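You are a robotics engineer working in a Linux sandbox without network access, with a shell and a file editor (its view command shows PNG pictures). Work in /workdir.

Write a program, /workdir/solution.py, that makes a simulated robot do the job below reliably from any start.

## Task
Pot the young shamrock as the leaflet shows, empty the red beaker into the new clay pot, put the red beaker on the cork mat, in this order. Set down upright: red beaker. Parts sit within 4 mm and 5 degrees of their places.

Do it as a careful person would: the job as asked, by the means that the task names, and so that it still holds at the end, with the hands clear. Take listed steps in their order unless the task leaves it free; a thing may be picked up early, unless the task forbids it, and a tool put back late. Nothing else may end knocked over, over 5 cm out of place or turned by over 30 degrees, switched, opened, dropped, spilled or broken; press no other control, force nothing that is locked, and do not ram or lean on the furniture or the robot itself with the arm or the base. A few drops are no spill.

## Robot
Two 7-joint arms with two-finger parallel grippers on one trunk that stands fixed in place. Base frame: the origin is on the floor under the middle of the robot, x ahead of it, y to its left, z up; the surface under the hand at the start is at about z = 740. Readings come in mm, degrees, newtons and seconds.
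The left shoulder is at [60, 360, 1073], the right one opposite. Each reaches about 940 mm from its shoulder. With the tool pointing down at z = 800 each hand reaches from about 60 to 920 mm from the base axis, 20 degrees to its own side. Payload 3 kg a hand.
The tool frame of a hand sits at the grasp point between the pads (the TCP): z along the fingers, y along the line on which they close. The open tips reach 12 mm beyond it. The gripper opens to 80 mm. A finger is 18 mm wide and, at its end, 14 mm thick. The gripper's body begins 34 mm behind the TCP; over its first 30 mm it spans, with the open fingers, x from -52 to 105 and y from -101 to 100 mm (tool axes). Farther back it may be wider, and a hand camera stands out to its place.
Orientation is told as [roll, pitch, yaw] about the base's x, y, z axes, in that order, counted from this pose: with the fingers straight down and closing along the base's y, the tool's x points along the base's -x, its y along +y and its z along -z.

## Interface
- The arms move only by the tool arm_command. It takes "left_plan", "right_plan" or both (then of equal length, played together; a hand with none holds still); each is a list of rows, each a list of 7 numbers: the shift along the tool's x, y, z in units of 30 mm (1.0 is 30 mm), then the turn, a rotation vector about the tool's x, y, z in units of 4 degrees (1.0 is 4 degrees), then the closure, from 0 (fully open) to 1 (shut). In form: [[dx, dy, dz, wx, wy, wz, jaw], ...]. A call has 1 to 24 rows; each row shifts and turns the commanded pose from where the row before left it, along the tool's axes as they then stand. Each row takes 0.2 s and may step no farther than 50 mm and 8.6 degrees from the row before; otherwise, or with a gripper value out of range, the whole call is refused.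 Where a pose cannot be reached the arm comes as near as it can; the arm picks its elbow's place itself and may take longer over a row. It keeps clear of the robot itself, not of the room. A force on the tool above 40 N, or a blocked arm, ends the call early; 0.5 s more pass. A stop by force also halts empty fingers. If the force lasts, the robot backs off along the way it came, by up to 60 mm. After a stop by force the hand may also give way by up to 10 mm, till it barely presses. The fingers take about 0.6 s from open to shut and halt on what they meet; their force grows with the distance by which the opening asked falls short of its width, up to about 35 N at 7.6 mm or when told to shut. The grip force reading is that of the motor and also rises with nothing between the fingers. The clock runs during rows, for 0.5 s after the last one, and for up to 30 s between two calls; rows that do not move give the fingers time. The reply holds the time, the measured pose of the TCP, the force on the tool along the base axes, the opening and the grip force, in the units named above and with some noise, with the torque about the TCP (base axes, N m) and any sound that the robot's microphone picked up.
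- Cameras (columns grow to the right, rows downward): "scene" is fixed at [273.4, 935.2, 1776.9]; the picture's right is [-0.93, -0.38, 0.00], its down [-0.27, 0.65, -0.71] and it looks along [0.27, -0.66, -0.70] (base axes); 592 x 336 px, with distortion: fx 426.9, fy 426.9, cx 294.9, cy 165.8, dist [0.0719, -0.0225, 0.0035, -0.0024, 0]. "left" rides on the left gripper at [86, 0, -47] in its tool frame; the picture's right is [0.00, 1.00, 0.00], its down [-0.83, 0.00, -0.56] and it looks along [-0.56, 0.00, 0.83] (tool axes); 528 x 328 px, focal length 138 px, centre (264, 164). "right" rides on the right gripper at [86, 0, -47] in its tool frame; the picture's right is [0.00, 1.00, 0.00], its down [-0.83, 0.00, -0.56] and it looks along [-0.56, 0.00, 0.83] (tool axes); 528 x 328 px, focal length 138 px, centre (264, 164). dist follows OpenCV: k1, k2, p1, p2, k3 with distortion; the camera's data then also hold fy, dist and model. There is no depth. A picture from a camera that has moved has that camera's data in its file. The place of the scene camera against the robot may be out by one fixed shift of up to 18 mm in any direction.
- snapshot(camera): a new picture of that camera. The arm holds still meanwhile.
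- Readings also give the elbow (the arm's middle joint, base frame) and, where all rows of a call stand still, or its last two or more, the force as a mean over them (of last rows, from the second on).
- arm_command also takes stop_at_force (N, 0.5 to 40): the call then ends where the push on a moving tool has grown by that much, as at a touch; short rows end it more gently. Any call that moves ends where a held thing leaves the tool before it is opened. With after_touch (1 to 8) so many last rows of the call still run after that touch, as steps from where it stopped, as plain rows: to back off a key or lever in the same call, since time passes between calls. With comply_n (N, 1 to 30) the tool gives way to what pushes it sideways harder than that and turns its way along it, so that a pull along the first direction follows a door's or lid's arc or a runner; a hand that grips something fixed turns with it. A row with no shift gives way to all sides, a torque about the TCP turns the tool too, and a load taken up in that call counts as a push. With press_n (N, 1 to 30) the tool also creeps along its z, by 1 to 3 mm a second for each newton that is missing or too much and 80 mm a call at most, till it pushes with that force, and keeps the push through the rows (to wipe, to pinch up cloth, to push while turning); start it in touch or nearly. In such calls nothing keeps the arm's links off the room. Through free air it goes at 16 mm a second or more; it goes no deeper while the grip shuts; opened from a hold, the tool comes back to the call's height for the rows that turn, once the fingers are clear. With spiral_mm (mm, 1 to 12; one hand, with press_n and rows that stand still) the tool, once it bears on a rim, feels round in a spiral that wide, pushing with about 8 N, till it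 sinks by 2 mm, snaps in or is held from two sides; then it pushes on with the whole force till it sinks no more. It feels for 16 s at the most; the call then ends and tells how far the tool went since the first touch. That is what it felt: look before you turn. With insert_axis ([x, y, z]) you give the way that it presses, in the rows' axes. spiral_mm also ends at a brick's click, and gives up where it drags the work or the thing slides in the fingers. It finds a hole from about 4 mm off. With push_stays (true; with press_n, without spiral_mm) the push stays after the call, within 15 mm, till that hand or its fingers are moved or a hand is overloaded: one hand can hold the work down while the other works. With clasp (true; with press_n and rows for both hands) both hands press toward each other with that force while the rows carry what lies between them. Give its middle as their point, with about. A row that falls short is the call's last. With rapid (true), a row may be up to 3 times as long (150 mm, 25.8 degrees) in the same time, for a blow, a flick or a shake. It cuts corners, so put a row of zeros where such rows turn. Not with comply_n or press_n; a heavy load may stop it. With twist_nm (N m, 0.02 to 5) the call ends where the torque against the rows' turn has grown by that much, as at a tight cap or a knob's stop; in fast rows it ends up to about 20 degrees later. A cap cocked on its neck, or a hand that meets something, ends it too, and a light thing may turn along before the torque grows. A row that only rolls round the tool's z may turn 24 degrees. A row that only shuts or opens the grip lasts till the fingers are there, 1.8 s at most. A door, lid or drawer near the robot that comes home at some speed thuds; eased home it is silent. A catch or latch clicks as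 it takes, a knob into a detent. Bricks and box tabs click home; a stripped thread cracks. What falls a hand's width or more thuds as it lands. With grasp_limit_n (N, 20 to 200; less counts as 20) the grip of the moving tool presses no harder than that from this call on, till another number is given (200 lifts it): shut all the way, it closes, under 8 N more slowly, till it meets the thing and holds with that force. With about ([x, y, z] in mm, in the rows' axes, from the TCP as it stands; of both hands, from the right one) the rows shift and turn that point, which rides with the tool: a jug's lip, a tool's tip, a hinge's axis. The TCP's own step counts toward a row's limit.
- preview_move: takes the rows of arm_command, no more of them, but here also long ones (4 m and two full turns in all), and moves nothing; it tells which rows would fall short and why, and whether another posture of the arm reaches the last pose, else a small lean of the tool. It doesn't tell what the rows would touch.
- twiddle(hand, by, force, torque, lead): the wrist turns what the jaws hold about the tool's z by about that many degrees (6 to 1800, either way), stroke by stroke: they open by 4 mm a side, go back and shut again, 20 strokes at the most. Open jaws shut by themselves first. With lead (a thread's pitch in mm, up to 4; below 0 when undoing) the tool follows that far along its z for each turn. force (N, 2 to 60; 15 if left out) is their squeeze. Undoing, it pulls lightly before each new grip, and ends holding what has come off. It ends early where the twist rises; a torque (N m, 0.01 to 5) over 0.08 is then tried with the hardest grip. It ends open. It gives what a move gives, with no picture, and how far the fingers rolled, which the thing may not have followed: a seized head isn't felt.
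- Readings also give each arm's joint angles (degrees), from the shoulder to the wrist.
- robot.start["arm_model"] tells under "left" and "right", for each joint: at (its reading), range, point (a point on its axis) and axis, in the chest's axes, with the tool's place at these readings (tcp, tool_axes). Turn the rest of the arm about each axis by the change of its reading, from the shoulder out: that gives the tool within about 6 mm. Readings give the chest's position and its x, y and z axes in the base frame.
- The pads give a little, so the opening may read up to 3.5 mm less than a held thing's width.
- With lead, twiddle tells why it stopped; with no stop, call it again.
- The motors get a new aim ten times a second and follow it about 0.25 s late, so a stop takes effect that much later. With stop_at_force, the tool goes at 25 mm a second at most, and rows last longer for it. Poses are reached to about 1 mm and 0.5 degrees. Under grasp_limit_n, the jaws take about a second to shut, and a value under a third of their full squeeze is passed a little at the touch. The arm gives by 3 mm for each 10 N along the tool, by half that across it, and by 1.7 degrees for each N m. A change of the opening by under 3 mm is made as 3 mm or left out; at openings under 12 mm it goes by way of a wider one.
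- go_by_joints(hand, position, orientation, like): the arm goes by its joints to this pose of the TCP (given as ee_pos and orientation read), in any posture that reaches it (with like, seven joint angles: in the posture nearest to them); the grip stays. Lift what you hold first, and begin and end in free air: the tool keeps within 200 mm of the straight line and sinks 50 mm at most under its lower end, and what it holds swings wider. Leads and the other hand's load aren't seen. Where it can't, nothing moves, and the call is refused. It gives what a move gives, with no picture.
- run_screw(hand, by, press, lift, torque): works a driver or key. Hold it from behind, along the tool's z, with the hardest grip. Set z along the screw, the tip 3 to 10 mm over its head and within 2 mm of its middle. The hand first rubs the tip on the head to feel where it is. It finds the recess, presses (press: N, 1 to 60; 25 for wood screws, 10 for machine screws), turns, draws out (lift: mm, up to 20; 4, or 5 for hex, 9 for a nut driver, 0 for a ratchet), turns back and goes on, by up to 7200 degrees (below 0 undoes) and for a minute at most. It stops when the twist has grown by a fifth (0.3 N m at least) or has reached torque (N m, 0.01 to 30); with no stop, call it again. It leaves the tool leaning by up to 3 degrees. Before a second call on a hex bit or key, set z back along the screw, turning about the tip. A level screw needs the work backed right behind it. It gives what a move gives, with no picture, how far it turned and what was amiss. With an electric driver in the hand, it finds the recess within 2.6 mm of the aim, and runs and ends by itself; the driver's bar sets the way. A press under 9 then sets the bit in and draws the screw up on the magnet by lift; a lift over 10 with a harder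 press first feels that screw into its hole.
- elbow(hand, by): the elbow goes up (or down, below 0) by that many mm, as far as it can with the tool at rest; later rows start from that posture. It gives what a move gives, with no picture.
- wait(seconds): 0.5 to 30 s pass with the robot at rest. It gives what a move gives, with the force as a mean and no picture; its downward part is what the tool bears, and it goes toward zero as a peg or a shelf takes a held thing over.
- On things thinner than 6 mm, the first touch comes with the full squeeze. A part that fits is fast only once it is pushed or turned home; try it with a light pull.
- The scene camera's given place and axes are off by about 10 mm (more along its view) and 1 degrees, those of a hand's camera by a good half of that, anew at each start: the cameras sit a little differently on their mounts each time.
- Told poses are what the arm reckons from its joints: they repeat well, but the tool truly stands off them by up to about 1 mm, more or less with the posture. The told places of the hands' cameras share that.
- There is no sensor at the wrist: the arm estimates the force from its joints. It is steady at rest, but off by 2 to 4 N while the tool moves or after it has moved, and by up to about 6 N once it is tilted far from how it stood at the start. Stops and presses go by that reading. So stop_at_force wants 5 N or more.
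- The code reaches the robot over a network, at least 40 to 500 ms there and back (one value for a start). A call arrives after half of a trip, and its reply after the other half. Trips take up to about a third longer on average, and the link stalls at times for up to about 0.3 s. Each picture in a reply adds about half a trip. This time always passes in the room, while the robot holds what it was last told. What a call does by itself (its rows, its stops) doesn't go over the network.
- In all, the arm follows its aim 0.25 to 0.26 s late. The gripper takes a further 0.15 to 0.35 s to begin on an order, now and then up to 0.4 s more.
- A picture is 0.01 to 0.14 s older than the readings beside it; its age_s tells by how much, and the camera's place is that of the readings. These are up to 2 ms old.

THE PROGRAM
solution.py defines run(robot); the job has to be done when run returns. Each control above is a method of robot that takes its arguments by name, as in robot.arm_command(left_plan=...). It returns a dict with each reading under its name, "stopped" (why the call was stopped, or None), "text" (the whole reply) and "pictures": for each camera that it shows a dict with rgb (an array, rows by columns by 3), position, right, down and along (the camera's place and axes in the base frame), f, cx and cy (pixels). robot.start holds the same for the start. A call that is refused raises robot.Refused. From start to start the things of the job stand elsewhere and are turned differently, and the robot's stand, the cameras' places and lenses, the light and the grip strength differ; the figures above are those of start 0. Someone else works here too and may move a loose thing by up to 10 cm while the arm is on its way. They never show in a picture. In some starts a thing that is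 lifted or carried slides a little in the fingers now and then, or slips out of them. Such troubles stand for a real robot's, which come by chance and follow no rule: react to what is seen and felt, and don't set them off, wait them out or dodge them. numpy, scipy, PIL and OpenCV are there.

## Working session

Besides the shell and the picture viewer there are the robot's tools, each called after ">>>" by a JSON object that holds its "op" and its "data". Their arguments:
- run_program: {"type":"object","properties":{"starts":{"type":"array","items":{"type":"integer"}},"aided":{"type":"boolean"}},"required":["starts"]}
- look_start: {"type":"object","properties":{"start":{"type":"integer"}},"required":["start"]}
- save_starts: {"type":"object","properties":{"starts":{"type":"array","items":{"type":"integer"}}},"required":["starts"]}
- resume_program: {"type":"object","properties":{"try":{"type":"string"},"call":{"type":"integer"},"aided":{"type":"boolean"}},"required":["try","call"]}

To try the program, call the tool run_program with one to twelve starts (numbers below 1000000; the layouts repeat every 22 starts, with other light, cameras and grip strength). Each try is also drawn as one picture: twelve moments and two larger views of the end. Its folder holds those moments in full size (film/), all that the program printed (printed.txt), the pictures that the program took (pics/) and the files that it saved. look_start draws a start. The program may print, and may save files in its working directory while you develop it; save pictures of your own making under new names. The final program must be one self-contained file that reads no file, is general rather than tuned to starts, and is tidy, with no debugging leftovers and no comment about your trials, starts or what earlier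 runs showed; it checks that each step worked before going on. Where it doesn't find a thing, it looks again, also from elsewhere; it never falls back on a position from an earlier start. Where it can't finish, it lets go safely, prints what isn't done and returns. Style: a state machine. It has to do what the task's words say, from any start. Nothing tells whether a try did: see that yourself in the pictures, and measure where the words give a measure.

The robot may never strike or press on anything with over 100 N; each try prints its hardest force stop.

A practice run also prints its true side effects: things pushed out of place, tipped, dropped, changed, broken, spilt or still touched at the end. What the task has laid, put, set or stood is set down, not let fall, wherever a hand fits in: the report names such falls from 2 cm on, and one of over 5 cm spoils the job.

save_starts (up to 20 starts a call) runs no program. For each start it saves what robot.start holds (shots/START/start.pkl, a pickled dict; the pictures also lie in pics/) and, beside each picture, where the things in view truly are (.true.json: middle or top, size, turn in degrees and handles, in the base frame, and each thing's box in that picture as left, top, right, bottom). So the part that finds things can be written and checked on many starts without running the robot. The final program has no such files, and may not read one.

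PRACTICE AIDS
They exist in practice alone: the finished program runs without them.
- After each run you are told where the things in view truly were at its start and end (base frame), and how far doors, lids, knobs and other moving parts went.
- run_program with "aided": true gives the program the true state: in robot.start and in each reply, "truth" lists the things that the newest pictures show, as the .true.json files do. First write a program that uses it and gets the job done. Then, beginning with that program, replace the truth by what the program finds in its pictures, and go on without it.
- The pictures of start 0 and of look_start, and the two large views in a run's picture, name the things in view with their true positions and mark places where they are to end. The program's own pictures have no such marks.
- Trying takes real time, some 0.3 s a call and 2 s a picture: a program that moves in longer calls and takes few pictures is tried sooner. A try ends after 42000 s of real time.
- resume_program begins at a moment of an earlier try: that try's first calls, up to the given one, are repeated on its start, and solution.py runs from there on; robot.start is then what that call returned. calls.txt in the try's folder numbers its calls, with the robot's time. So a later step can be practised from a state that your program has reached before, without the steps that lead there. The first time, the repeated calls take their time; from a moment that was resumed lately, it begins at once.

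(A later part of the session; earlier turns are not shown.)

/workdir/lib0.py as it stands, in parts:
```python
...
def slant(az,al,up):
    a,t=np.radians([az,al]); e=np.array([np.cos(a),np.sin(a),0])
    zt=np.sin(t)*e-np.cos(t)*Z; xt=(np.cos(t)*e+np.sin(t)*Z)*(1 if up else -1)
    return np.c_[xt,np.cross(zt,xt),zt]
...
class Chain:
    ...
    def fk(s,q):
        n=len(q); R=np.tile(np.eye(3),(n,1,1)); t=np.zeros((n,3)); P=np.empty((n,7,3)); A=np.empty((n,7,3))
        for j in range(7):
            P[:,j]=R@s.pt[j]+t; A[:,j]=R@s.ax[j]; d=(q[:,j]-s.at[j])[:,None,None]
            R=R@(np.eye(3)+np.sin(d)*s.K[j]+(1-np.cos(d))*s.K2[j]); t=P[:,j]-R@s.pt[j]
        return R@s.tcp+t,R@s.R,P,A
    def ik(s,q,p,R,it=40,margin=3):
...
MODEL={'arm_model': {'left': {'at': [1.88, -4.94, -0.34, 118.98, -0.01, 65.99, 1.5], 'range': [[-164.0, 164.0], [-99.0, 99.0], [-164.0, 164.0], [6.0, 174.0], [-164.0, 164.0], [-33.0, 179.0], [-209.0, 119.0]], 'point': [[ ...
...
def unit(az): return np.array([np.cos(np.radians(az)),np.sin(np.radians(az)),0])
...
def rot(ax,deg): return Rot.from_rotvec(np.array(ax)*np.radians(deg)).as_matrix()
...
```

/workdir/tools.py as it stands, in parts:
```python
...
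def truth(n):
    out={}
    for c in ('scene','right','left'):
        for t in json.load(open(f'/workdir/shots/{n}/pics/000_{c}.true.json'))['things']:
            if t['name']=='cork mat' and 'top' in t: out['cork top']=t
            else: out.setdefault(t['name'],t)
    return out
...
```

```bash
cd /workdir; ls; cat lib0.py
```

```text
carve.py
carve2.py
kin.py
lib0.py
measure.py
pics
runs
search.py
shots
showlog.py
showlog2.py
solution.py
start0
tmp
tools.py
import numpy as np, pickle
from scipy.spatial.transform import Rotation as Rot
R0=np.diag([-1.,1,-1])
def ori(r=0,p=0,y=0): return Rot.from_euler('xyz',[r,p,y],degrees=True).as_matrix()@R0
class A:
    def __init__(s,robot):
        s.r=robot; s.last=robot.start; s.jaw={'left':0.,'right':0.}
        for h in s.jaw:
            o=s.last[h+'_opening']; s.jaw[h]=0. if o>79 else 1.
        s.verbose=False
    def pose(s,h): return np.array(s.last[h+'_ee_pos'],float), ori(*s.last[h+'_orientation'])
    def rows(s,h,p1,R1,step=35,turn=7,n=None):
        p0,Ra=s.pose(h); p1=np.array(p1,float)
        w=Rot.from_matrix(Ra.T@R1).as_rotvec()
        n=n or int(max(1,np.ceil(np.linalg.norm(p1-p0)/step),np.ceil(np.degrees(np.linalg.norm(w))/turn)))
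        out=[]; R=Ra
        for i in range(n):
            out.append(list(R.T@(p1-p0)/n/30)+list(np.degrees(w)/n/4)+[s.jaw[h]])
            R=R@Rot.from_rotvec(w/n).as_matrix()
        return [[float(x) for x in r] for r in out]
    def call(s,h,rows,**k):
        s.last=s.r.arm_command(**{h+'_plan':rows},**k); return s.last
    def move(s,h,p1,R1,step=35,turn=7,**k):
        rows=s.rows(h,p1,R1,step,turn)
        for i in range(0,len(rows),24):
            r=s.call(h,rows[i:i+24],**k)
            if r['stopped']: break
        p,R=s.pose(h)
        print(h[0],np.round(p1),'err',np.round(p-p1,1),round(np.degrees(Rot.from_matrix(R.T@R1).magnitude()),1),(r['stopped'] or '')[:18],'F',r[h+'_contact_force'],'open',r[h+'_opening']) if (r['stopped'] or np.abs(p-p1).max()>3 or s.verbose) else 0
        return r
    def grip(s,h,mm,**k):
        s.jaw[h]=float(1-mm/80)
        r=s.call(h,[[0]*6+[s.jaw[h]]],**k)
        print(h,'grip',mm,r[h+'_opening'],r[h+'_grasp_force'],r[h+'_contact_force'],r['stopped']); return r
    def snap(s,c,name=None):
        r=s.r.snapshot(camera=c); p=r['pictures'][c]
        if name: pickle.dump(dict(pic=p,reading={k:v for k,v in r.items() if k!='pictures'}),open(name+'.pkl','wb'))
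        return p
    def look(s,h,target,dist,R,name=None):
        cam=np.array(target,float)-R@np.array([-.5633,0,.8262])*dist
        s.move(h,cam-R@np.array([86,0,-47.]),R); return s.snap(h,name)
    def T(s,name,cam=None,pic=None):
        if cam:
            r=s.r.snapshot(camera=cam)
            if pic: pickle.dump(dict(pic=r['pictures'][cam],reading={k:v for k,v in r.items() if k!='pictures'}),open(pic+'.pkl','wb'))
        else: r=s.r.start
        for t in r['truth']:
            if t['name']==name and 'centre' in t: return t
def rim(c,r,z,az,tilt,flip):
    a,t=np.radians([az,tilt]); e=np.array([np.cos(a),np.sin(a),0]); Z=np.array([0,0,1.])
    zt=-np.cos(t)*Z-np.sin(t)*e; yt=flip*(np.cos(t)*e-np.sin(t)*Z)
    return np.array([c[0],c[1],z])+r*e, np.c_[np.cross(yt,zt),yt,zt]
def recess(t):
    y=np.radians(t['yaw']); return np.array(t['centre'][:2])+16*np.array([-np.sin(y),np.cos(y)])
def show(t): print('   TRUE',t and (t['name'],t['centre'],t.get('yaw'),t.get('tilt'),t.get('foot_top_z')))
Z=np.array([0,0,1.])
def slant(az,al,up):
    a,t=np.radians([az,al]); e=np.array([np.cos(a),np.sin(a),0])
    zt=np.sin(t)*e-np.cos(t)*Z; xt=(np.cos(t)*e+np.sin(t)*Z)*(1 if up else -1)
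    return np.c_[xt,np.cross(zt,xt),zt]
def tufts(a,h,pic=None,tag=''):
    r=a.r.snapshot(camera=h)
    if pic: pickle.dump(dict(pic=r['pictures'][h]),open(pic+'.pkl','wb'))
    T=sorted([t for t in r['truth'] if 'tuft' in t['name']],key=lambda t:t['name'][:3]); P=[t for t in r['truth'] if t['name']=='young shamrock']
    print('  ',tag,P and (P[0]['centre'],P[0]['tilt']),[t['now'] for t in T]); return P and P[0]
def goj(a,h,p,R,like=None):
    e=Rot.from_matrix(R@R0).as_euler('xyz',degrees=True)
    k=dict(like=like) if like else {}
    a.last=a.r.go_by_joints(hand=h,position=[float(x) for x in p],orientation=[float(x) for x in e],**k)
class Chain:
    def __init__(s,m,chest,axes):
        C=np.array(axes,float).T; o=np.array(chest,float)
        s.at=np.radians(m['at']); s.lo,s.hi=np.radians(m['range']).T
        s.pt=np.array(m['point'])@C.T+o; s.ax=np.array(m['axis'])@C.T; s.ax/=np.linalg.norm(s.ax,axis=1)[:,None]
        s.tcp=C@m['tcp']+o; s.R=C@np.array(m['tool_axes']).T
        s.K=np.array([np.cross(np.eye(3),a) for a in s.ax]); s.K2=s.K@s.K
    def fk(s,q):
        n=len(q); R=np.tile(np.eye(3),(n,1,1)); t=np.zeros((n,3)); P=np.empty((n,7,3)); A=np.empty((n,7,3))
        for j in range(7):
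            P[:,j]=R@s.pt[j]+t; A[:,j]=R@s.ax[j]; d=(q[:,j]-s.at[j])[:,None,None]
            R=R@(np.eye(3)+np.sin(d)*s.K[j]+(1-np.cos(d))*s.K2[j]); t=P[:,j]-R@s.pt[j]
        return R@s.tcp+t,R@s.R,P,A
    def ik(s,q,p,R,it=40,margin=3):
        q=q.copy(); m=np.radians(margin)
        for _ in range(it):
            p0,Ra,P,A=s.fk(q)
            e=np.c_[(p-p0)/300,Rot.from_matrix(R@Ra.transpose(0,2,1)).as_rotvec()]
            e*=np.minimum(1,.3/np.maximum(np.linalg.norm(e,axis=1),1e-9))[:,None]
            J=np.concatenate([np.cross(A,p0[:,None]-P)/300,A],2)
            dq=(J@np.linalg.solve(J.transpose(0,2,1)@J+2e-3*np.eye(6),e[...,None]))[...,0]
            q=np.clip(q+dq,s.lo+m,s.hi-m)
        p0,Ra,_,_=s.fk(q)
        return q,np.linalg.norm(p-p0,axis=1)+200*Rot.from_matrix(R@Ra.transpose(0,2,1)).magnitude()
def jump(a,h,p,R,seed=0):
    st=a.r.start
    if 'arm_model' not in st: st=MODEL
    if not hasattr(a,'ch'): a.ch={k:Chain(st['arm_model'][k],st['chest position'],st['chest axes']) for k in ('left','right')}
    c=a.ch[h]; rng=np.random.default_rng(seed); q0=np.radians(a.last[h+'_joint angles'])
    Q=np.clip(q0+rng.normal(0,1,(200,7))*[.5,.5,.8,.5,1.5,1,2],c.lo,c.hi)
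    Q,e=c.ik(Q,np.array(p,float),R,60); P=c.fk(Q)[2]
    m=np.minimum(Q-c.lo,c.hi-Q); m[:,5]=np.minimum(m[:,5],np.abs(Q[:,5]))
    cost=e*10+(1/np.maximum(m,.02)).sum(1)+np.abs(Q[:,2])*2-P[:,3,2]/100
    k=cost.argmin()
    goj(a,h,p,R,[float(x) for x in np.degrees(Q[k])])
def state(a,h,pic=None):
    r=a.r.snapshot(camera=h); T=r['truth']
    if pic: pickle.dump(dict(pic=r['pictures'][h]),open(pic+'.pkl','wb'))
    P=[t for t in T if t['name']=='young shamrock']
    if not P:
        T=a.r.snapshot(camera='scene')['truth']+T; P=[t for t in T if t['name']=='young shamrock']
    P=P[0]; D={t['name'][:3]:t['now'] for t in T if 'tuft' in t['name']}
    return np.array(P['centre']),P['yaw'],P['tilt'],np.array([D.get(k,np.nan) for k in ('fir','sec','thi','fou','fif')])
MODEL={'arm_model': {'left': {'at': [1.88, -4.94, -0.34, 118.98, -0.01, 65.99, 1.5], 'range': [[-164.0, 164.0], [-99.0, 99.0], [-164.0, 164.0], [6.0, 174.0], [-164.0, 164.0], [-33.0, 179.0], [-209.0, 119.0]], 'point': [[60.0, 360.0, 0.0], [60.0, 360.0, 0.0], [32.8, 360.9, 314.8], [115.0, 358.7, 321.9], [499.1, 348.3, 240.8], [499.1, 348.3, 240.8], [587.1, 345.9, 133.8]], 'axis': [[0.0, 0.0, -1.0], [0.0327, 0.9995, 0.0], [0.086, -0.0028, -0.9963], [0.0269, 0.9996, -0.0005], [-0.9129, 0.0248, 0.4074], [0.027, 0.9996, -0.0003], [0.0005, 0.0003, 1.0]], 'slides': [False, False, False, False, False, False, False], 'tcp': [587.0, 345.9, 33.8], 'tool_axes': [[-1.0, 0.0008, 0.0005], [0.0008, 1.0, -0.0003], [-0.0005, -0.0003, -1.0]]}, 'right': {'at': [8.05, 3.7, 4.84, 109.48, -0.34, 66.85, 13.01], 'range': [[-164.0, 164.0], [-99.0, 99.0], [-164.0, 164.0], [6.0, 174.0], [-164.0, 164.0], [-33.0, 179.0], [-209.0, 119.0]], 'point': [[60.0, -360.0, 0.0], [60.0, -360.0, 0.0], [80.2, -357.1, 315.3], [160.5, -338.8, 310.0], [536.2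, -252.4, 234.8], [536.2, -252.4, 234.8], [621.9, -232.6, 127.8]], 'axis': [[0.0, 0.0, 1.0], [-0.14, 0.9902, 0.0], [0.0639, 0.009, 0.9979], [-0.2229, 0.9748, 0.0055], [0.8957, 0.207, -0.3934], [-0.2252, 0.9743, -0.0001], [-0.0003, -0.0001, -1.0]], 'slides': [False, False, False, False, False, False, False], 'tcp': [621.8, -232.7, 27.8], 'tool_axes': [[-1.0, 0.0, 0.0003], [0.0, 1.0, -0.0001], [-0.0003, -0.0001, -1.0]]}}, 'chest position': [-0.1, 0.1, 1073.0], 'chest axes': [[1.0, -0.0002, 0.0], [0.0002, 1.0, 0.0], [0.0, 0.0, 1.0]]}
def jaw(a,h,mm,**k):
    a.jaw[h]=float(1-mm/80); return a.call(h,[[0]*6+[a.jaw[h]]],**k)
def light(a,h):
    for mm in (56.3,55.3,54.4,53.5,52.6,51.7,50.7):
        jaw(a,h,mm+4); r=jaw(a,h,mm); F=np.mean([a.r.wait(seconds=.5)[h+'_grasp_force'] for _ in range(4)])
        print('  jaw',mm,round(F,2),r['stopped'])
        if r['stopped']: return False
        if F>.65 and mm<54: return True
    return False
def unit(az): return np.array([np.cos(np.radians(az)),np.sin(np.radians(az)),0])
def camR(az,el,roll=0):
    # tool rotation whose camera looks toward azimuth az, el degrees below level
    al=np.cos(np.radians(el))*unit(az)-np.sin(np.radians(el))*Z; rt=np.cross(unit(az),Z); dn=np.cross(al,rt)
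    C=np.c_[rt,dn,al]@Rot.from_rotvec([0,0,np.radians(roll)]).as_matrix()
    return C@np.array([[0,1,0],[-.8262,0,-.5633],[-.5633,0,.8262]])
def reach(a,h,p,R):
    st=a.r.start
    if 'arm_model' not in st: st=MODEL
    if not hasattr(a,'ch'): a.ch={k:Chain(st['arm_model'][k],st['chest position'],st['chest axes']) for k in ('left','right')}
    c=a.ch[h]; rng=np.random.default_rng(0); q0=np.radians(a.last[h+'_joint angles'])
    Q=np.clip(q0+rng.normal(0,1,(60,7))*[.5,.5,.8,.5,1.5,1,2],c.lo,c.hi)
    Q,e=c.ik(Q,np.array(p,float),R,50,margin=8); P=c.fk(Q)[2]
    return ((e<.5)&(P[:,3,2]>1000)&(P[:,4,2]>900)).any()
def vert(az_y,arm=5):
    # vertical tool whose closing line has this azimuth
    y=(az_y-90-arm+90)%180-90+arm
    return ori(0,0,y)
def fm(v): return ' '.join('%.0f'%x for x in v)
TUFT=[17,91,165,235,306]
def rep(a,h,tag,c,yaw,R):
    c1,y1,t1,tf=state(a,h); d=c1-c; y=R[:,1]; e=np.cross(y,Z); e*=np.sign(e@R[:,2]+1e-6)
    print('  ',tag,'d',fm([d@e,d@y,d[2]]),'yaw',fm([(y1-yaw+180)%360-180]),'tilt',t1,'tf',fm(tf),'| o',a.last[h+'_opening'],a.last[h+'_grasp_force'])
    return d,t1,tf
def live(a):
    T=a.last['truth']; P=[t for t in T if t['name']=='young shamrock'][0]; D={t['name'][:3]:t['now'] for t in T if 'tuft' in t['name']}
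    return np.array(P['centre']),P['yaw'],P['tilt'],np.array([D.get(k,np.nan) for k in ('fir','sec','thi','fou','fif')])
def dd(a,c,yaw,R):
    c1,y1,t1,tf=live(a); d=c1-c; y=R[:,1]; e=np.cross(y,Z); e*=np.sign(e@R[:,2]+1e-6)
    return np.array([d@e,d@y,d[2],(y1-yaw+180)%360-180,t1])
def TT(a,name):
    for t in a.last['truth']:
        if t['name']==name and 'centre' in t: return t
def see(a,cam='scene'):
    r=a.r.snapshot(camera=cam); return {t['name']:t for t in r['truth'] if 'centre' in t}
def arc(a,h,c0,c1,p0,R0_,ang,n,**k):
    # carry: turn about the vertical through c by ang while c goes c0->c1
    rows=[]; p,R=a.pose(h)
    for i in range(1,n+1):
        T=Rot.from_rotvec(Z*np.radians(ang*i/n)).as_matrix(); q=c0+(c1-c0)*i/n+T@(p0-c0); S=T@R0_
        rows.append([float(x) for x in list(R.T@(q-p)/30)+list(np.degrees(Rot.from_matrix(R.T@S).as_rotvec())/4)+[a.jaw[h]]]); p,R=q,S
    for i in range(0,n,24): a.call(h,rows[i:i+24],**k)
    print('arc err',np.round(a.pose(h)[0]-p,1)); return p,R
def path(a,h,poses,**k):
    rows=[]; p,R=a.pose(h)
    for q,S in poses:
        rows.append([float(x) for x in list(R.T@(q-p)/30)+list(np.degrees(Rot.from_matrix(R.T@S).as_rotvec())/4)+[a.jaw[h]]]); p,R=q,S
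    for i in range(0,len(rows),24): a.call(h,rows[i:i+24],**k)
    e=a.pose(h)[0]-p
    if np.abs(e).max()>3 or a.last['stopped']: print('path err',np.round(e,1),a.last['stopped'])
def rot(ax,deg): return Rot.from_rotvec(np.array(ax)*np.radians(deg)).as_matrix()
def lookat(a,h,cam,tgt,j=True):
    d=np.array(tgt,float)-cam; R=camR(np.degrees(np.arctan2(d[1],d[0])),np.degrees(np.arctan2(-d[2],np.hypot(d[0],d[1]))),180)
    (jump if j else A.move)(a,h,np.array(cam)-R@[86,0,-47],R)
```

```bash
cd /workdir; cat kin.py; cat tools.py; cat measure.py; tail -n +$(( $(wc -l < lib0.py) + 1 )) solution.py; ls runs
```

```text
import numpy as np
from scipy.spatial.transform import Rotation as Rot
R0=np.diag([-1.,1,-1])
def ori(r=0,p=0,y=0): return Rot.from_euler('xyz',[r,p,y],degrees=True).as_matrix()@R0
class Chain:
    def __init__(s,m,chest,axes):
        C=np.array(axes,float).T; o=np.array(chest,float)
        s.at=np.radians(m['at']); s.lo,s.hi=np.radians(m['range']).T
        s.pt=np.array(m['point'])@C.T+o; s.ax=np.array(m['axis'])@C.T; s.ax/=np.linalg.norm(s.ax,axis=1)[:,None]
        s.tcp=C@m['tcp']+o; s.R=C@np.array(m['tool_axes']).T
        s.K=np.array([np.cross(np.eye(3),a) for a in s.ax]); s.K2=s.K@s.K
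    def fk(s,q):
        n=len(q); R=np.tile(np.eye(3),(n,1,1)); t=np.zeros((n,3)); P=np.empty((n,7,3)); A=np.empty((n,7,3))
        for j in range(7):
            P[:,j]=R@s.pt[j]+t; A[:,j]=R@s.ax[j]; d=(q[:,j]-s.at[j])[:,None,None]
            R=R@(np.eye(3)+np.sin(d)*s.K[j]+(1-np.cos(d))*s.K2[j]); t=P[:,j]-R@s.pt[j]
        return R@s.tcp+t,R@s.R,P,A
    def ik(s,q,p,R,it=40,margin=3):
        q=q.copy(); m=np.radians(margin)
        for _ in range(it):
            p0,Ra,P,A=s.fk(q)
            e=np.c_[(p-p0)/300,Rot.from_matrix(R@Ra.transpose(0,2,1)).as_rotvec()]
            e*=np.minimum(1,.3/np.maximum(np.linalg.norm(e,axis=1),1e-9))[:,None]
            J=np.concatenate([np.cross(A,p0[:,None]-P)/300,A],2)
            dq=(J@np.linalg.solve(J.transpose(0,2,1)@J+2e-3*np.eye(6),e[...,None]))[...,0]
            q=np.clip(q+dq,s.lo+m,s.hi-m)
        p0,Ra,_,_=s.fk(q)
        return q,np.linalg.norm(p-p0,axis=1)+200*Rot.from_matrix(R@Ra.transpose(0,2,1)).magnitude()
import pickle, json, numpy as np, cv2
from PIL import Image
def start(n): return pickle.load(open(f'/workdir/shots/{n}/start.pkl','rb'))
def truth(n):
    out={}
    for c in ('scene','right','left'):
        for t in json.load(open(f'/workdir/shots/{n}/pics/000_{c}.true.json'))['things']:
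            if t['name']=='cork mat' and 'top' in t: out['cork top']=t
            else: out.setdefault(t['name'],t)
    return out
def up(im,k): return cv2.resize(im,None,fx=k,fy=k,interpolation=cv2.INTER_CUBIC)
def save(p,im): Image.fromarray(im).save(p)
def sheet(ims,cols):
    h=max(i.shape[0] for i in ims); w=max(i.shape[1] for i in ims)
    rows=(len(ims)+cols-1)//cols
    o=np.zeros((rows*h,cols*w,3),np.uint8)
    for k,i in enumerate(ims):
        o[k//cols*h:k//cols*h+i.shape[0],k%cols*w:k%cols*w+i.shape[1]]=i
    return o
def ray(p,u,v):
    x=(u-p['cx'])/p['f']; y=(v-p['cy'])/p.get('fy',p['f'])
    if 'dist' in p and p['dist'] is not None:
        q=cv2.undistortPoints(np.array([[[x,y]]],float),np.eye(3),np.array(p['dist'],float))[0,0]; x,y=q
    return np.array(p['right'])*x+np.array(p['down'])*y+np.array(p['along'])
def hit(p,u,v,z):
    d=ray(p,u,v); o=np.array(p['position']); return o+d*(z-o[2])/d[2]
def tri(obs):
    A=np.zeros((3,3)); b=np.zeros(3)
    for p,u,v in obs:
        d=ray(p,u,v); d/=np.linalg.norm(d); M=np.eye(3)-np.outer(d,d); A+=M; b+=M@np.array(p['position'])
    return np.linalg.solve(A,b)
def pic(path):
    p=json.load(open(path[:-4]+'.json')); p['rgb']=np.array(Image.open(path).convert('RGB')); return p
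def pk(run,n): return pickle.load(open(f'/workdir/runs/{run}/{n}.pkl','rb'))['pic']
from tools import *
from scipy.optimize import least_squares
from scipy.spatial.transform import Rotation as Rot
from scipy.ndimage import map_coordinates, gaussian_filter
def proj(p,X,d=np.zeros(6)):
    R=np.array([p['right'],p['down'],p['along']]).T; o=np.array(p['position'])+R@d[:3]; R=R@Rot.from_rotvec(np.radians(d[3:])).as_matrix()
    c=(X-o)@R; return c[:,:2]/c[:,2:]*p['f']+[p['cx'],p['cy']]
def circ(c,r,z,a0=0,a1=360,n=60):
    a=np.radians(np.linspace(a0,a1,n)); return np.c_[c[0]+r*np.cos(a),c[1]+r*np.sin(a),np.full(n,z)]
def draw(p,curves,d=np.zeros(6),k=4,box=None):
    im=up(np.clip((p['rgb']/255.)**0.7*255,0,255).astype(np.uint8),k).copy()
    for X in curves:
        for u in proj(p,X,d): cv2.circle(im,(int(round((u[0]+.5)*k-.5)),int(round((u[1]+.5)*k-.5))),1,(255,255,0),-1)
    if box: im=im[box[1]*k:box[3]*k,box[0]*k:box[2]*k]
    return np.ascontiguousarray(im[::-1,::-1])
def seg(a,b,n=20,m=.08): 
    t=np.linspace(m,1-m,n)[:,None]; return np.array(a)*(1-t)+np.array(b)*t
def find(p,X,d,reach):
    im=gaussian_filter(p['rgb'].astype(float),(.5,.5,0)); u=proj(p,X,d); t=np.gradient(u,axis=0); n=np.c_[-t[:,1],t[:,0]]; n/=np.linalg.norm(n,axis=1)[:,None]
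    s=np.arange(-reach,reach+.01,.1); P=u[:,None]+s[None,:,None]*n[:,None]
    g=0
    for c in range(3):
        f=lambda Q:map_coordinates(im[...,c],[Q[...,1],Q[...,0]],order=3)
        g=g+(f(P+.5*n[:,None])-f(P-.5*n[:,None]))**2
    k=g.argmax(1); ok=(k>0)&(k<len(s)-1)&(g.max(1)>6)&(u>4).all(1)&(u[:,0]<523)&(u[:,1]<290)
    return u+s[k][:,None]*n,n,ok
def fit(model,x0,sig,reaches=(8,5,3,2,1.5,1.5)):
    x=np.array(x0,float)
    for re in reaches:
        E=[find(p,X,x[:6],re) for p,X in model(x)]
        def res(y): return np.concatenate([(((proj(p,X,y[:6])-e[0])*e[1]).sum(1))[e[2]] for (p,X),e in zip(model(y),E)]+[(y-x0)/sig*.3])
        r=least_squares(res,x,loss='cauchy',f_scale=re/5); x=r.x
    print('rms',np.median(np.abs(r.fun))); return x
def run(robot):
    a=A(robot); h='right'; a.last=robot.wait(seconds=.5); a.jaw={'left':0.,'right':1.}
    pot=np.array([692.,52,0]); al=82
    a.grip('left',80); lookat(a,'left',[535,110,870],[692,20,880]); a.snap('left','l0')
    p,R=a.pose(h); a.move(h,p+20*Z,R,step=8); a.move(h,p+75*Z,R)
    az=80; Rg=slant(az,al,1); e=unit(az); ax=np.cross(Z,e); off=-2*e+75*Z-(29*e+140*Z)
    def pose(t):
        T=rot(ax,t); lip=pot-(45+max(0,80-t)*.9)*e+Z*max(925,815+140*np.cos(np.radians(t))); return lip+T@off,T@Rg
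    a.move(h,*pose(0)); path(a,h,[pose(t) for t in range(6,91,6)]); path(a,h,[pose(t) for t in range(93,115,3)]); t=114
    for t1 in (118,122,126,130,134,138,144,150):
        path(a,h,[pose(x) for x in np.linspace(t,t1,3)[1:]]); t=t1
        a.snap('left','l%d'%t); print(t,fm(a.last['right_joint angles']),live(a) if t>118 else '')
        if t in (130,138,150): a.snap(h,'r%d'%t); a.snap('left')
    path(a,h,[pose(x) for x in range(144,-1,-6)])
    a.snap('left','lend')
    p,R=a.pose(h); b=np.array(see(a,h)['red beaker']['centre'])
    p,R=arc(a,h,b,np.array([589,-290,b[2]]),p,R,0,12)
    a.move(h,p-(b[2]-826)*Z,R); a.move(h,p-(b[2]-812)*Z,R,step=2,stop_at_force=6); a.grip(h,80); p,R=a.pose(h); a.move(h,p-R[:,2]*55,R,step=15); a.move(h,p-R[:,2]*55+180*Z,R)
    lookat(a,h,[580,-290,960],[589,-290,740]); a.snap(h,'b')
    p,R=a.pose('left'); a.move('left',p+100*Z,R); lookat(a,'left',[620,52,1000],[692,52,800]); a.snap('left','p1')
003_start0
004_start0
005_start0
006_start4
007_start4
008_start4
009_start4
010_start4
011_start4
012_start4
013_start4
014_start4
015_start4
016_start4
017_start4
018_start4
019_start4
020_start4
021_start4
022_start4
023_start26
023_start4
024_start26
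024_start4
025_start48
025_start70
026_start4
027_start4
028_start4
029_start4
030_start4
031_start4
```

View /workdir/start0/pics/000_scene.png

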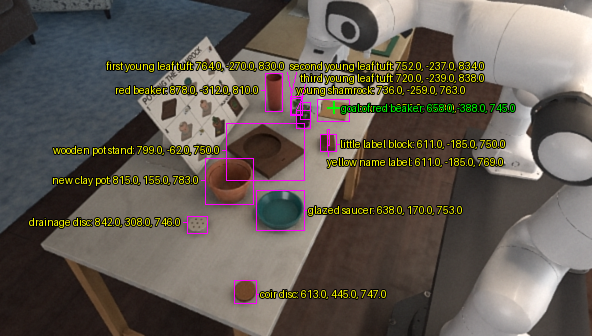

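```bash
cd /workdir; ls runs/031_start4 runs/029_start4 tmp | head -120; cat runs/031_start4/printed.txt | tail -20; python3 -c "
from tools import *
for n in range(22):
    T=truth(n); s=''
    for k in T:
        t=T[k]
        if 'centre' in t and 'tuft' not in k: s+='%s(%.0f,%.0f%s) '%(k[:7],t['centre'][0],t['centre'][1],(',%.0f'%t['yaw']) if 'yaw' in t and k[:5] in ('young','potti','plant','label','cork ') else '')
    print(n,s)
print(truth(4).keys())
"
```

```text
runs/029_start4:
calls.txt
film
film.png
l0.pkl
l101.pkl
l107.pkl
l113.pkl
l120.pkl
l128.pkl
l85.pkl
l95.pkl
lend.pkl
pics
printed.txt
r101.pkl
r107.pkl
r113.pkl
r120.pkl
r128.pkl
r85.pkl
r95.pkl
solution.py

runs/031_start4:
calls.txt
film
film.png
l0.pkl
pics
printed.txt
solution.py

tmp:
a.png
b.png
cal4.pkl
hull.npy
leaves.npy
r0.png
r1.png
s0.png
s1.png
Traceback (most recent call last):
  File "solution.py", line 187, in run
    path(a,h,[pose(x) for x in np.linspace(t,t1,3)[1:]]); t=t1
    ~~~~^^^^^^^^^^^^^^^^^^^^^^^^^^^^^^^^^^^^^^^^^^^^^^^^
  File "solution.py", line 170, in path
    for i in range(0,len(rows),24): a.call(h,rows[i:i+24],**k)
                                    ~~~~~~^^^^^^^^^^^^^^^^^^^^
  File "solution.py", line 22, in call
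    s.last=s.r.arm_command(**{h+'_plan':rows},**k); return s.last
           ~~~~~~~~~~~~~~~^^^^^^^^^^^^^^^^^^^^^^^^
Refused: row 1 steps farther than a row can; nothing moved
0 wooden (799,-62) yellow (611,-185) glazed (638,170) new cla(815,155) drainag(842,308) coir di(613,445) young s(736,-259,-36) red bea(878,-312) little (611,-185) cork ma(658,-388,8) 
1 wooden (815,-55) yellow (632,-222) glazed (592,110) new cla(826,201) drainag(592,293) coir di(780,340) young s(804,-223,8) red bea(842,-348) little (632,-222) cork ma(652,-360,30) 
2 wooden (787,32) yellow (623,-75) glazed (629,288) new cla(857,389) drainag(569,468) coir di(691,504) young s(805,-151,12) red bea(783,-391) cork ma(647,-246,-43) little (623,-75) 
3 wooden (741,20) yellow (632,-127) glazed (639,271) new cla(852,247) drainag(782,441) coir di(615,434) young s(670,-422,180) red bea(753,-165) 
4 wooden (677,42) yellow (623,-138) glazed (651,270) new cla(854,396) drainag(583,439) coir di(717,411) young s(745,-314,125) red bea(787,-162) little (623,-138) cork ma(589,-290,-87) 
5 wooden (825,-74) yellow (619,-177) glazed (604,239) new cla(765,288) drainag(590,386) coir di(742,449) young s(622,-1,142) red bea(863,-316) little (619,-177) cork ma(653,-369,-50) 
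6 wooden (777,-128) yellow (591,-256) glazed (579,125) new cla(823,127) drainag(587,-81) coir di(802,365) young s(851,-303,-164) red bea(774,-474) cork ma(608,-420,-1) little (591,-256) 
7 wooden (790,17) yellow (616,-98) glazed (758,406) new cla(734,223) drainag(604,92) coir di(615,495) young s(840,-154,45) red bea(663,-397) cork ma(588,-211,91) little (616,-98) 
8 wooden (644,-73) yellow (609,-264) glazed (855,298) new cla(633,181) drainag(805,76) coir di(857,-25) young s(901,-130,-116) red bea(705,-257) little (609,-264) 
9 wooden (608,9) yellow (612,-154) glazed (620,215) new cla(828,218) drainag(716,345) coir di(884,352) young s(746,82,-90) red bea(750,-309) little (612,-154) 
10 wooden (811,-81) yellow (648,-86) glazed (614,257) new cla(815,276) drainag(599,392) coir di(842,442) young s(781,-320,138) red bea(557,-79) 
11 wooden (816,-64) yellow (618,-166) glazed (624,147) new cla(834,158) drainag(648,360) coir di(553,382) young s(774,-291,130) red bea(779,-395) cork ma(638,-369,-94) little (618,-166) 
12 wooden (731,28) yellow (681,-157) glazed (685,309) new cla(851,290) drainag(594,445) coir di(731,514) young s(795,-197,-58) red bea(770,-323) 
13 wooden (805,-172) yellow (606,-288) glazed (623,104) new cla(827,35) drainag(653,277) coir di(869,288) young s(762,-368,-156) red bea(850,-505) 
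14 wooden (766,-48) yellow (688,-228) glazed (612,168) new cla(809,149) drainag(611,332) coir di(835,313) young s(822,-199,78) red bea(800,-322) cork ma(642,-393,-178) little (688,-228) 
15 wooden (812,-82) yellow (609,-144) glazed (604,166) new cla(829,148) drainag(755,321) coir di(630,384) young s(803,-316,89) red bea(762,-401) little (609,-144) cork ma(651,-374,-86) 
16 wooden (788,-122) yellow (641,-301) glazed (627,153) new cla(835,89) drainag(599,312) coir di(852,261) young s(611,-178,-173) red bea(862,-295) little (641,-301) 
17 wooden (769,-23) yellow (627,-185) glazed (648,228) new cla(867,312) drainag(642,467) coir di(774,154) young s(823,-156,-2) red bea(572,-20) little (627,-185) cork ma(729,-318,124) 
18 wooden (814,-247) yellow (640,-245) glazed (633,99) new cla(841,67) drainag(772,415) coir di(633,260) young s(563,-259,-8) red bea(588,-89) cork ma(605,-371,-87) 
19 wooden (766,30) yellow (616,-68) glazed (581,285) new cla(802,271) drainag(566,469) coir di(919,421) young s(877,-241,70) red bea(754,-204) 
20 wooden (770,21) yellow (630,-148) glazed (631,238) new cla(842,262) drainag(567,405) coir di(696,391) young s(827,-150,113) red bea(718,-236) cork ma(608,-316,-79) little (630,-148) 
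21 wooden (764,-71) yellow (631,-218) glazed (657,156) new cla(839,196) drainag(592,296) coir di(905,375) young s(779,-325,-88) red bea(744,-236) 
dict_keys(['wooden pot stand', 'yellow name label', 'glazed saucer', 'new clay pot', 'drainage disc', 'coir disc', 'young shamrock', 'red beaker', 'cork top', 'first young leaf tuft', 'second young leaf tuft', 'fifth young leaf tuft', 'third young leaf tuft', 'fourth young leaf tuft', 'little label block', 'cork mat'])
```

```bash
cd /workdir; cat > /tmp/t1.py <<'E'
exec(open('/workdir/lib0.py').read())
c=Chain(MODEL['arm_model']['right'],MODEL['chest position'],MODEL['chest axes'])
pot=np.array([692.,52,0]); rng=np.random.default_rng(0)
def poses(az,psi,al=82,r=45,zl=915,zg=75):
    Rg=slant(az,al,1); e=unit(az+psi); ax=np.cross(Z,e); off=-2*unit(az)+zg*Z-(29*e+140*Z); out=[]
    for t in range(0,151,10):
        T=rot(ax,t); lip=pot-(r+max(0,80-t)*.9)*e+Z*max(zl,815+140*np.cos(np.radians(t))); out.append((lip+T@off,T@Rg))
    return out
for psi in (-90,-45,0,45,90):
  s=''
  for az in range(-90,151,15):
    P=poses(az,psi); Q=np.clip(np.radians([20,10,0,100,0,100,0])+rng.normal(0,1,(40,7))*[.5,.5,.8,.5,1.5,1,2],c.lo,c.hi)
    Q,e=c.ik(Q,*P[0],50); E=e.copy(); M=np.full(40,99.)
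    for p,R in P[1:]:
        Q0=Q; Q,e=c.ik(Q,p,R,8); E=np.maximum(E,e); m=np.minimum(Q-c.lo,c.hi-Q); M=np.minimum(M,np.degrees(m.min(1))); M[c.fk(Q)[2][:,3,2]<1050]=-1
    M[E>1]=-1; s+='%4.0f'%M.max()
  print('%4d'%psi,s)
print('    ',''.join('%4d'%a for a in range(-90,151,15)))
E
python3 /tmp/t1.py; tail -5 runs/028_start4/calls.txt | cut -c1-200; sed -n 160,167p runs/028_start4/calls.txt | cut -c1-200
```

```text
 -90   -1  -1  -1  -1  -1  20  12  -1  -1  -1  -1  -1  -1  -1  -1  -1  -1
 -45   -1  -1  -1  -1  12  14  -1  -1  -1  -1  -1  -1  -1  -1  -1  -1  -1
   0   -1  -1  -1  28  -1  -1  -1  -1  -1  -1  -1  -1  -1  -1  -1  -1  -1
  45   -1  -1  -1  -1  -1  -1  -1  -1  -1  -1  -1  10  17  -1  -1  -1  -1
  90   -1  -1  -1  10  18  31  27  -1  -1  -1  32  34  -1  -1  -1  -1  -1
      -90 -75 -60 -45 -30 -15   0  15  30  45  60  75  90 105 120 135 150
179 189.2 s snapshot
180 190.1 s arm_command
181 191.4 s wait
182 191.5 s snapshot
183 191.6 s snapshot
160 167.1 s go_by_joints
161 168.5 s arm_command
162 168.6 s snapshot
163 170.2 s arm_command
164 171.9 s arm_command
165 171.9 s snapshot
166 173.6 s wait
167 174.8 s arm_command
```

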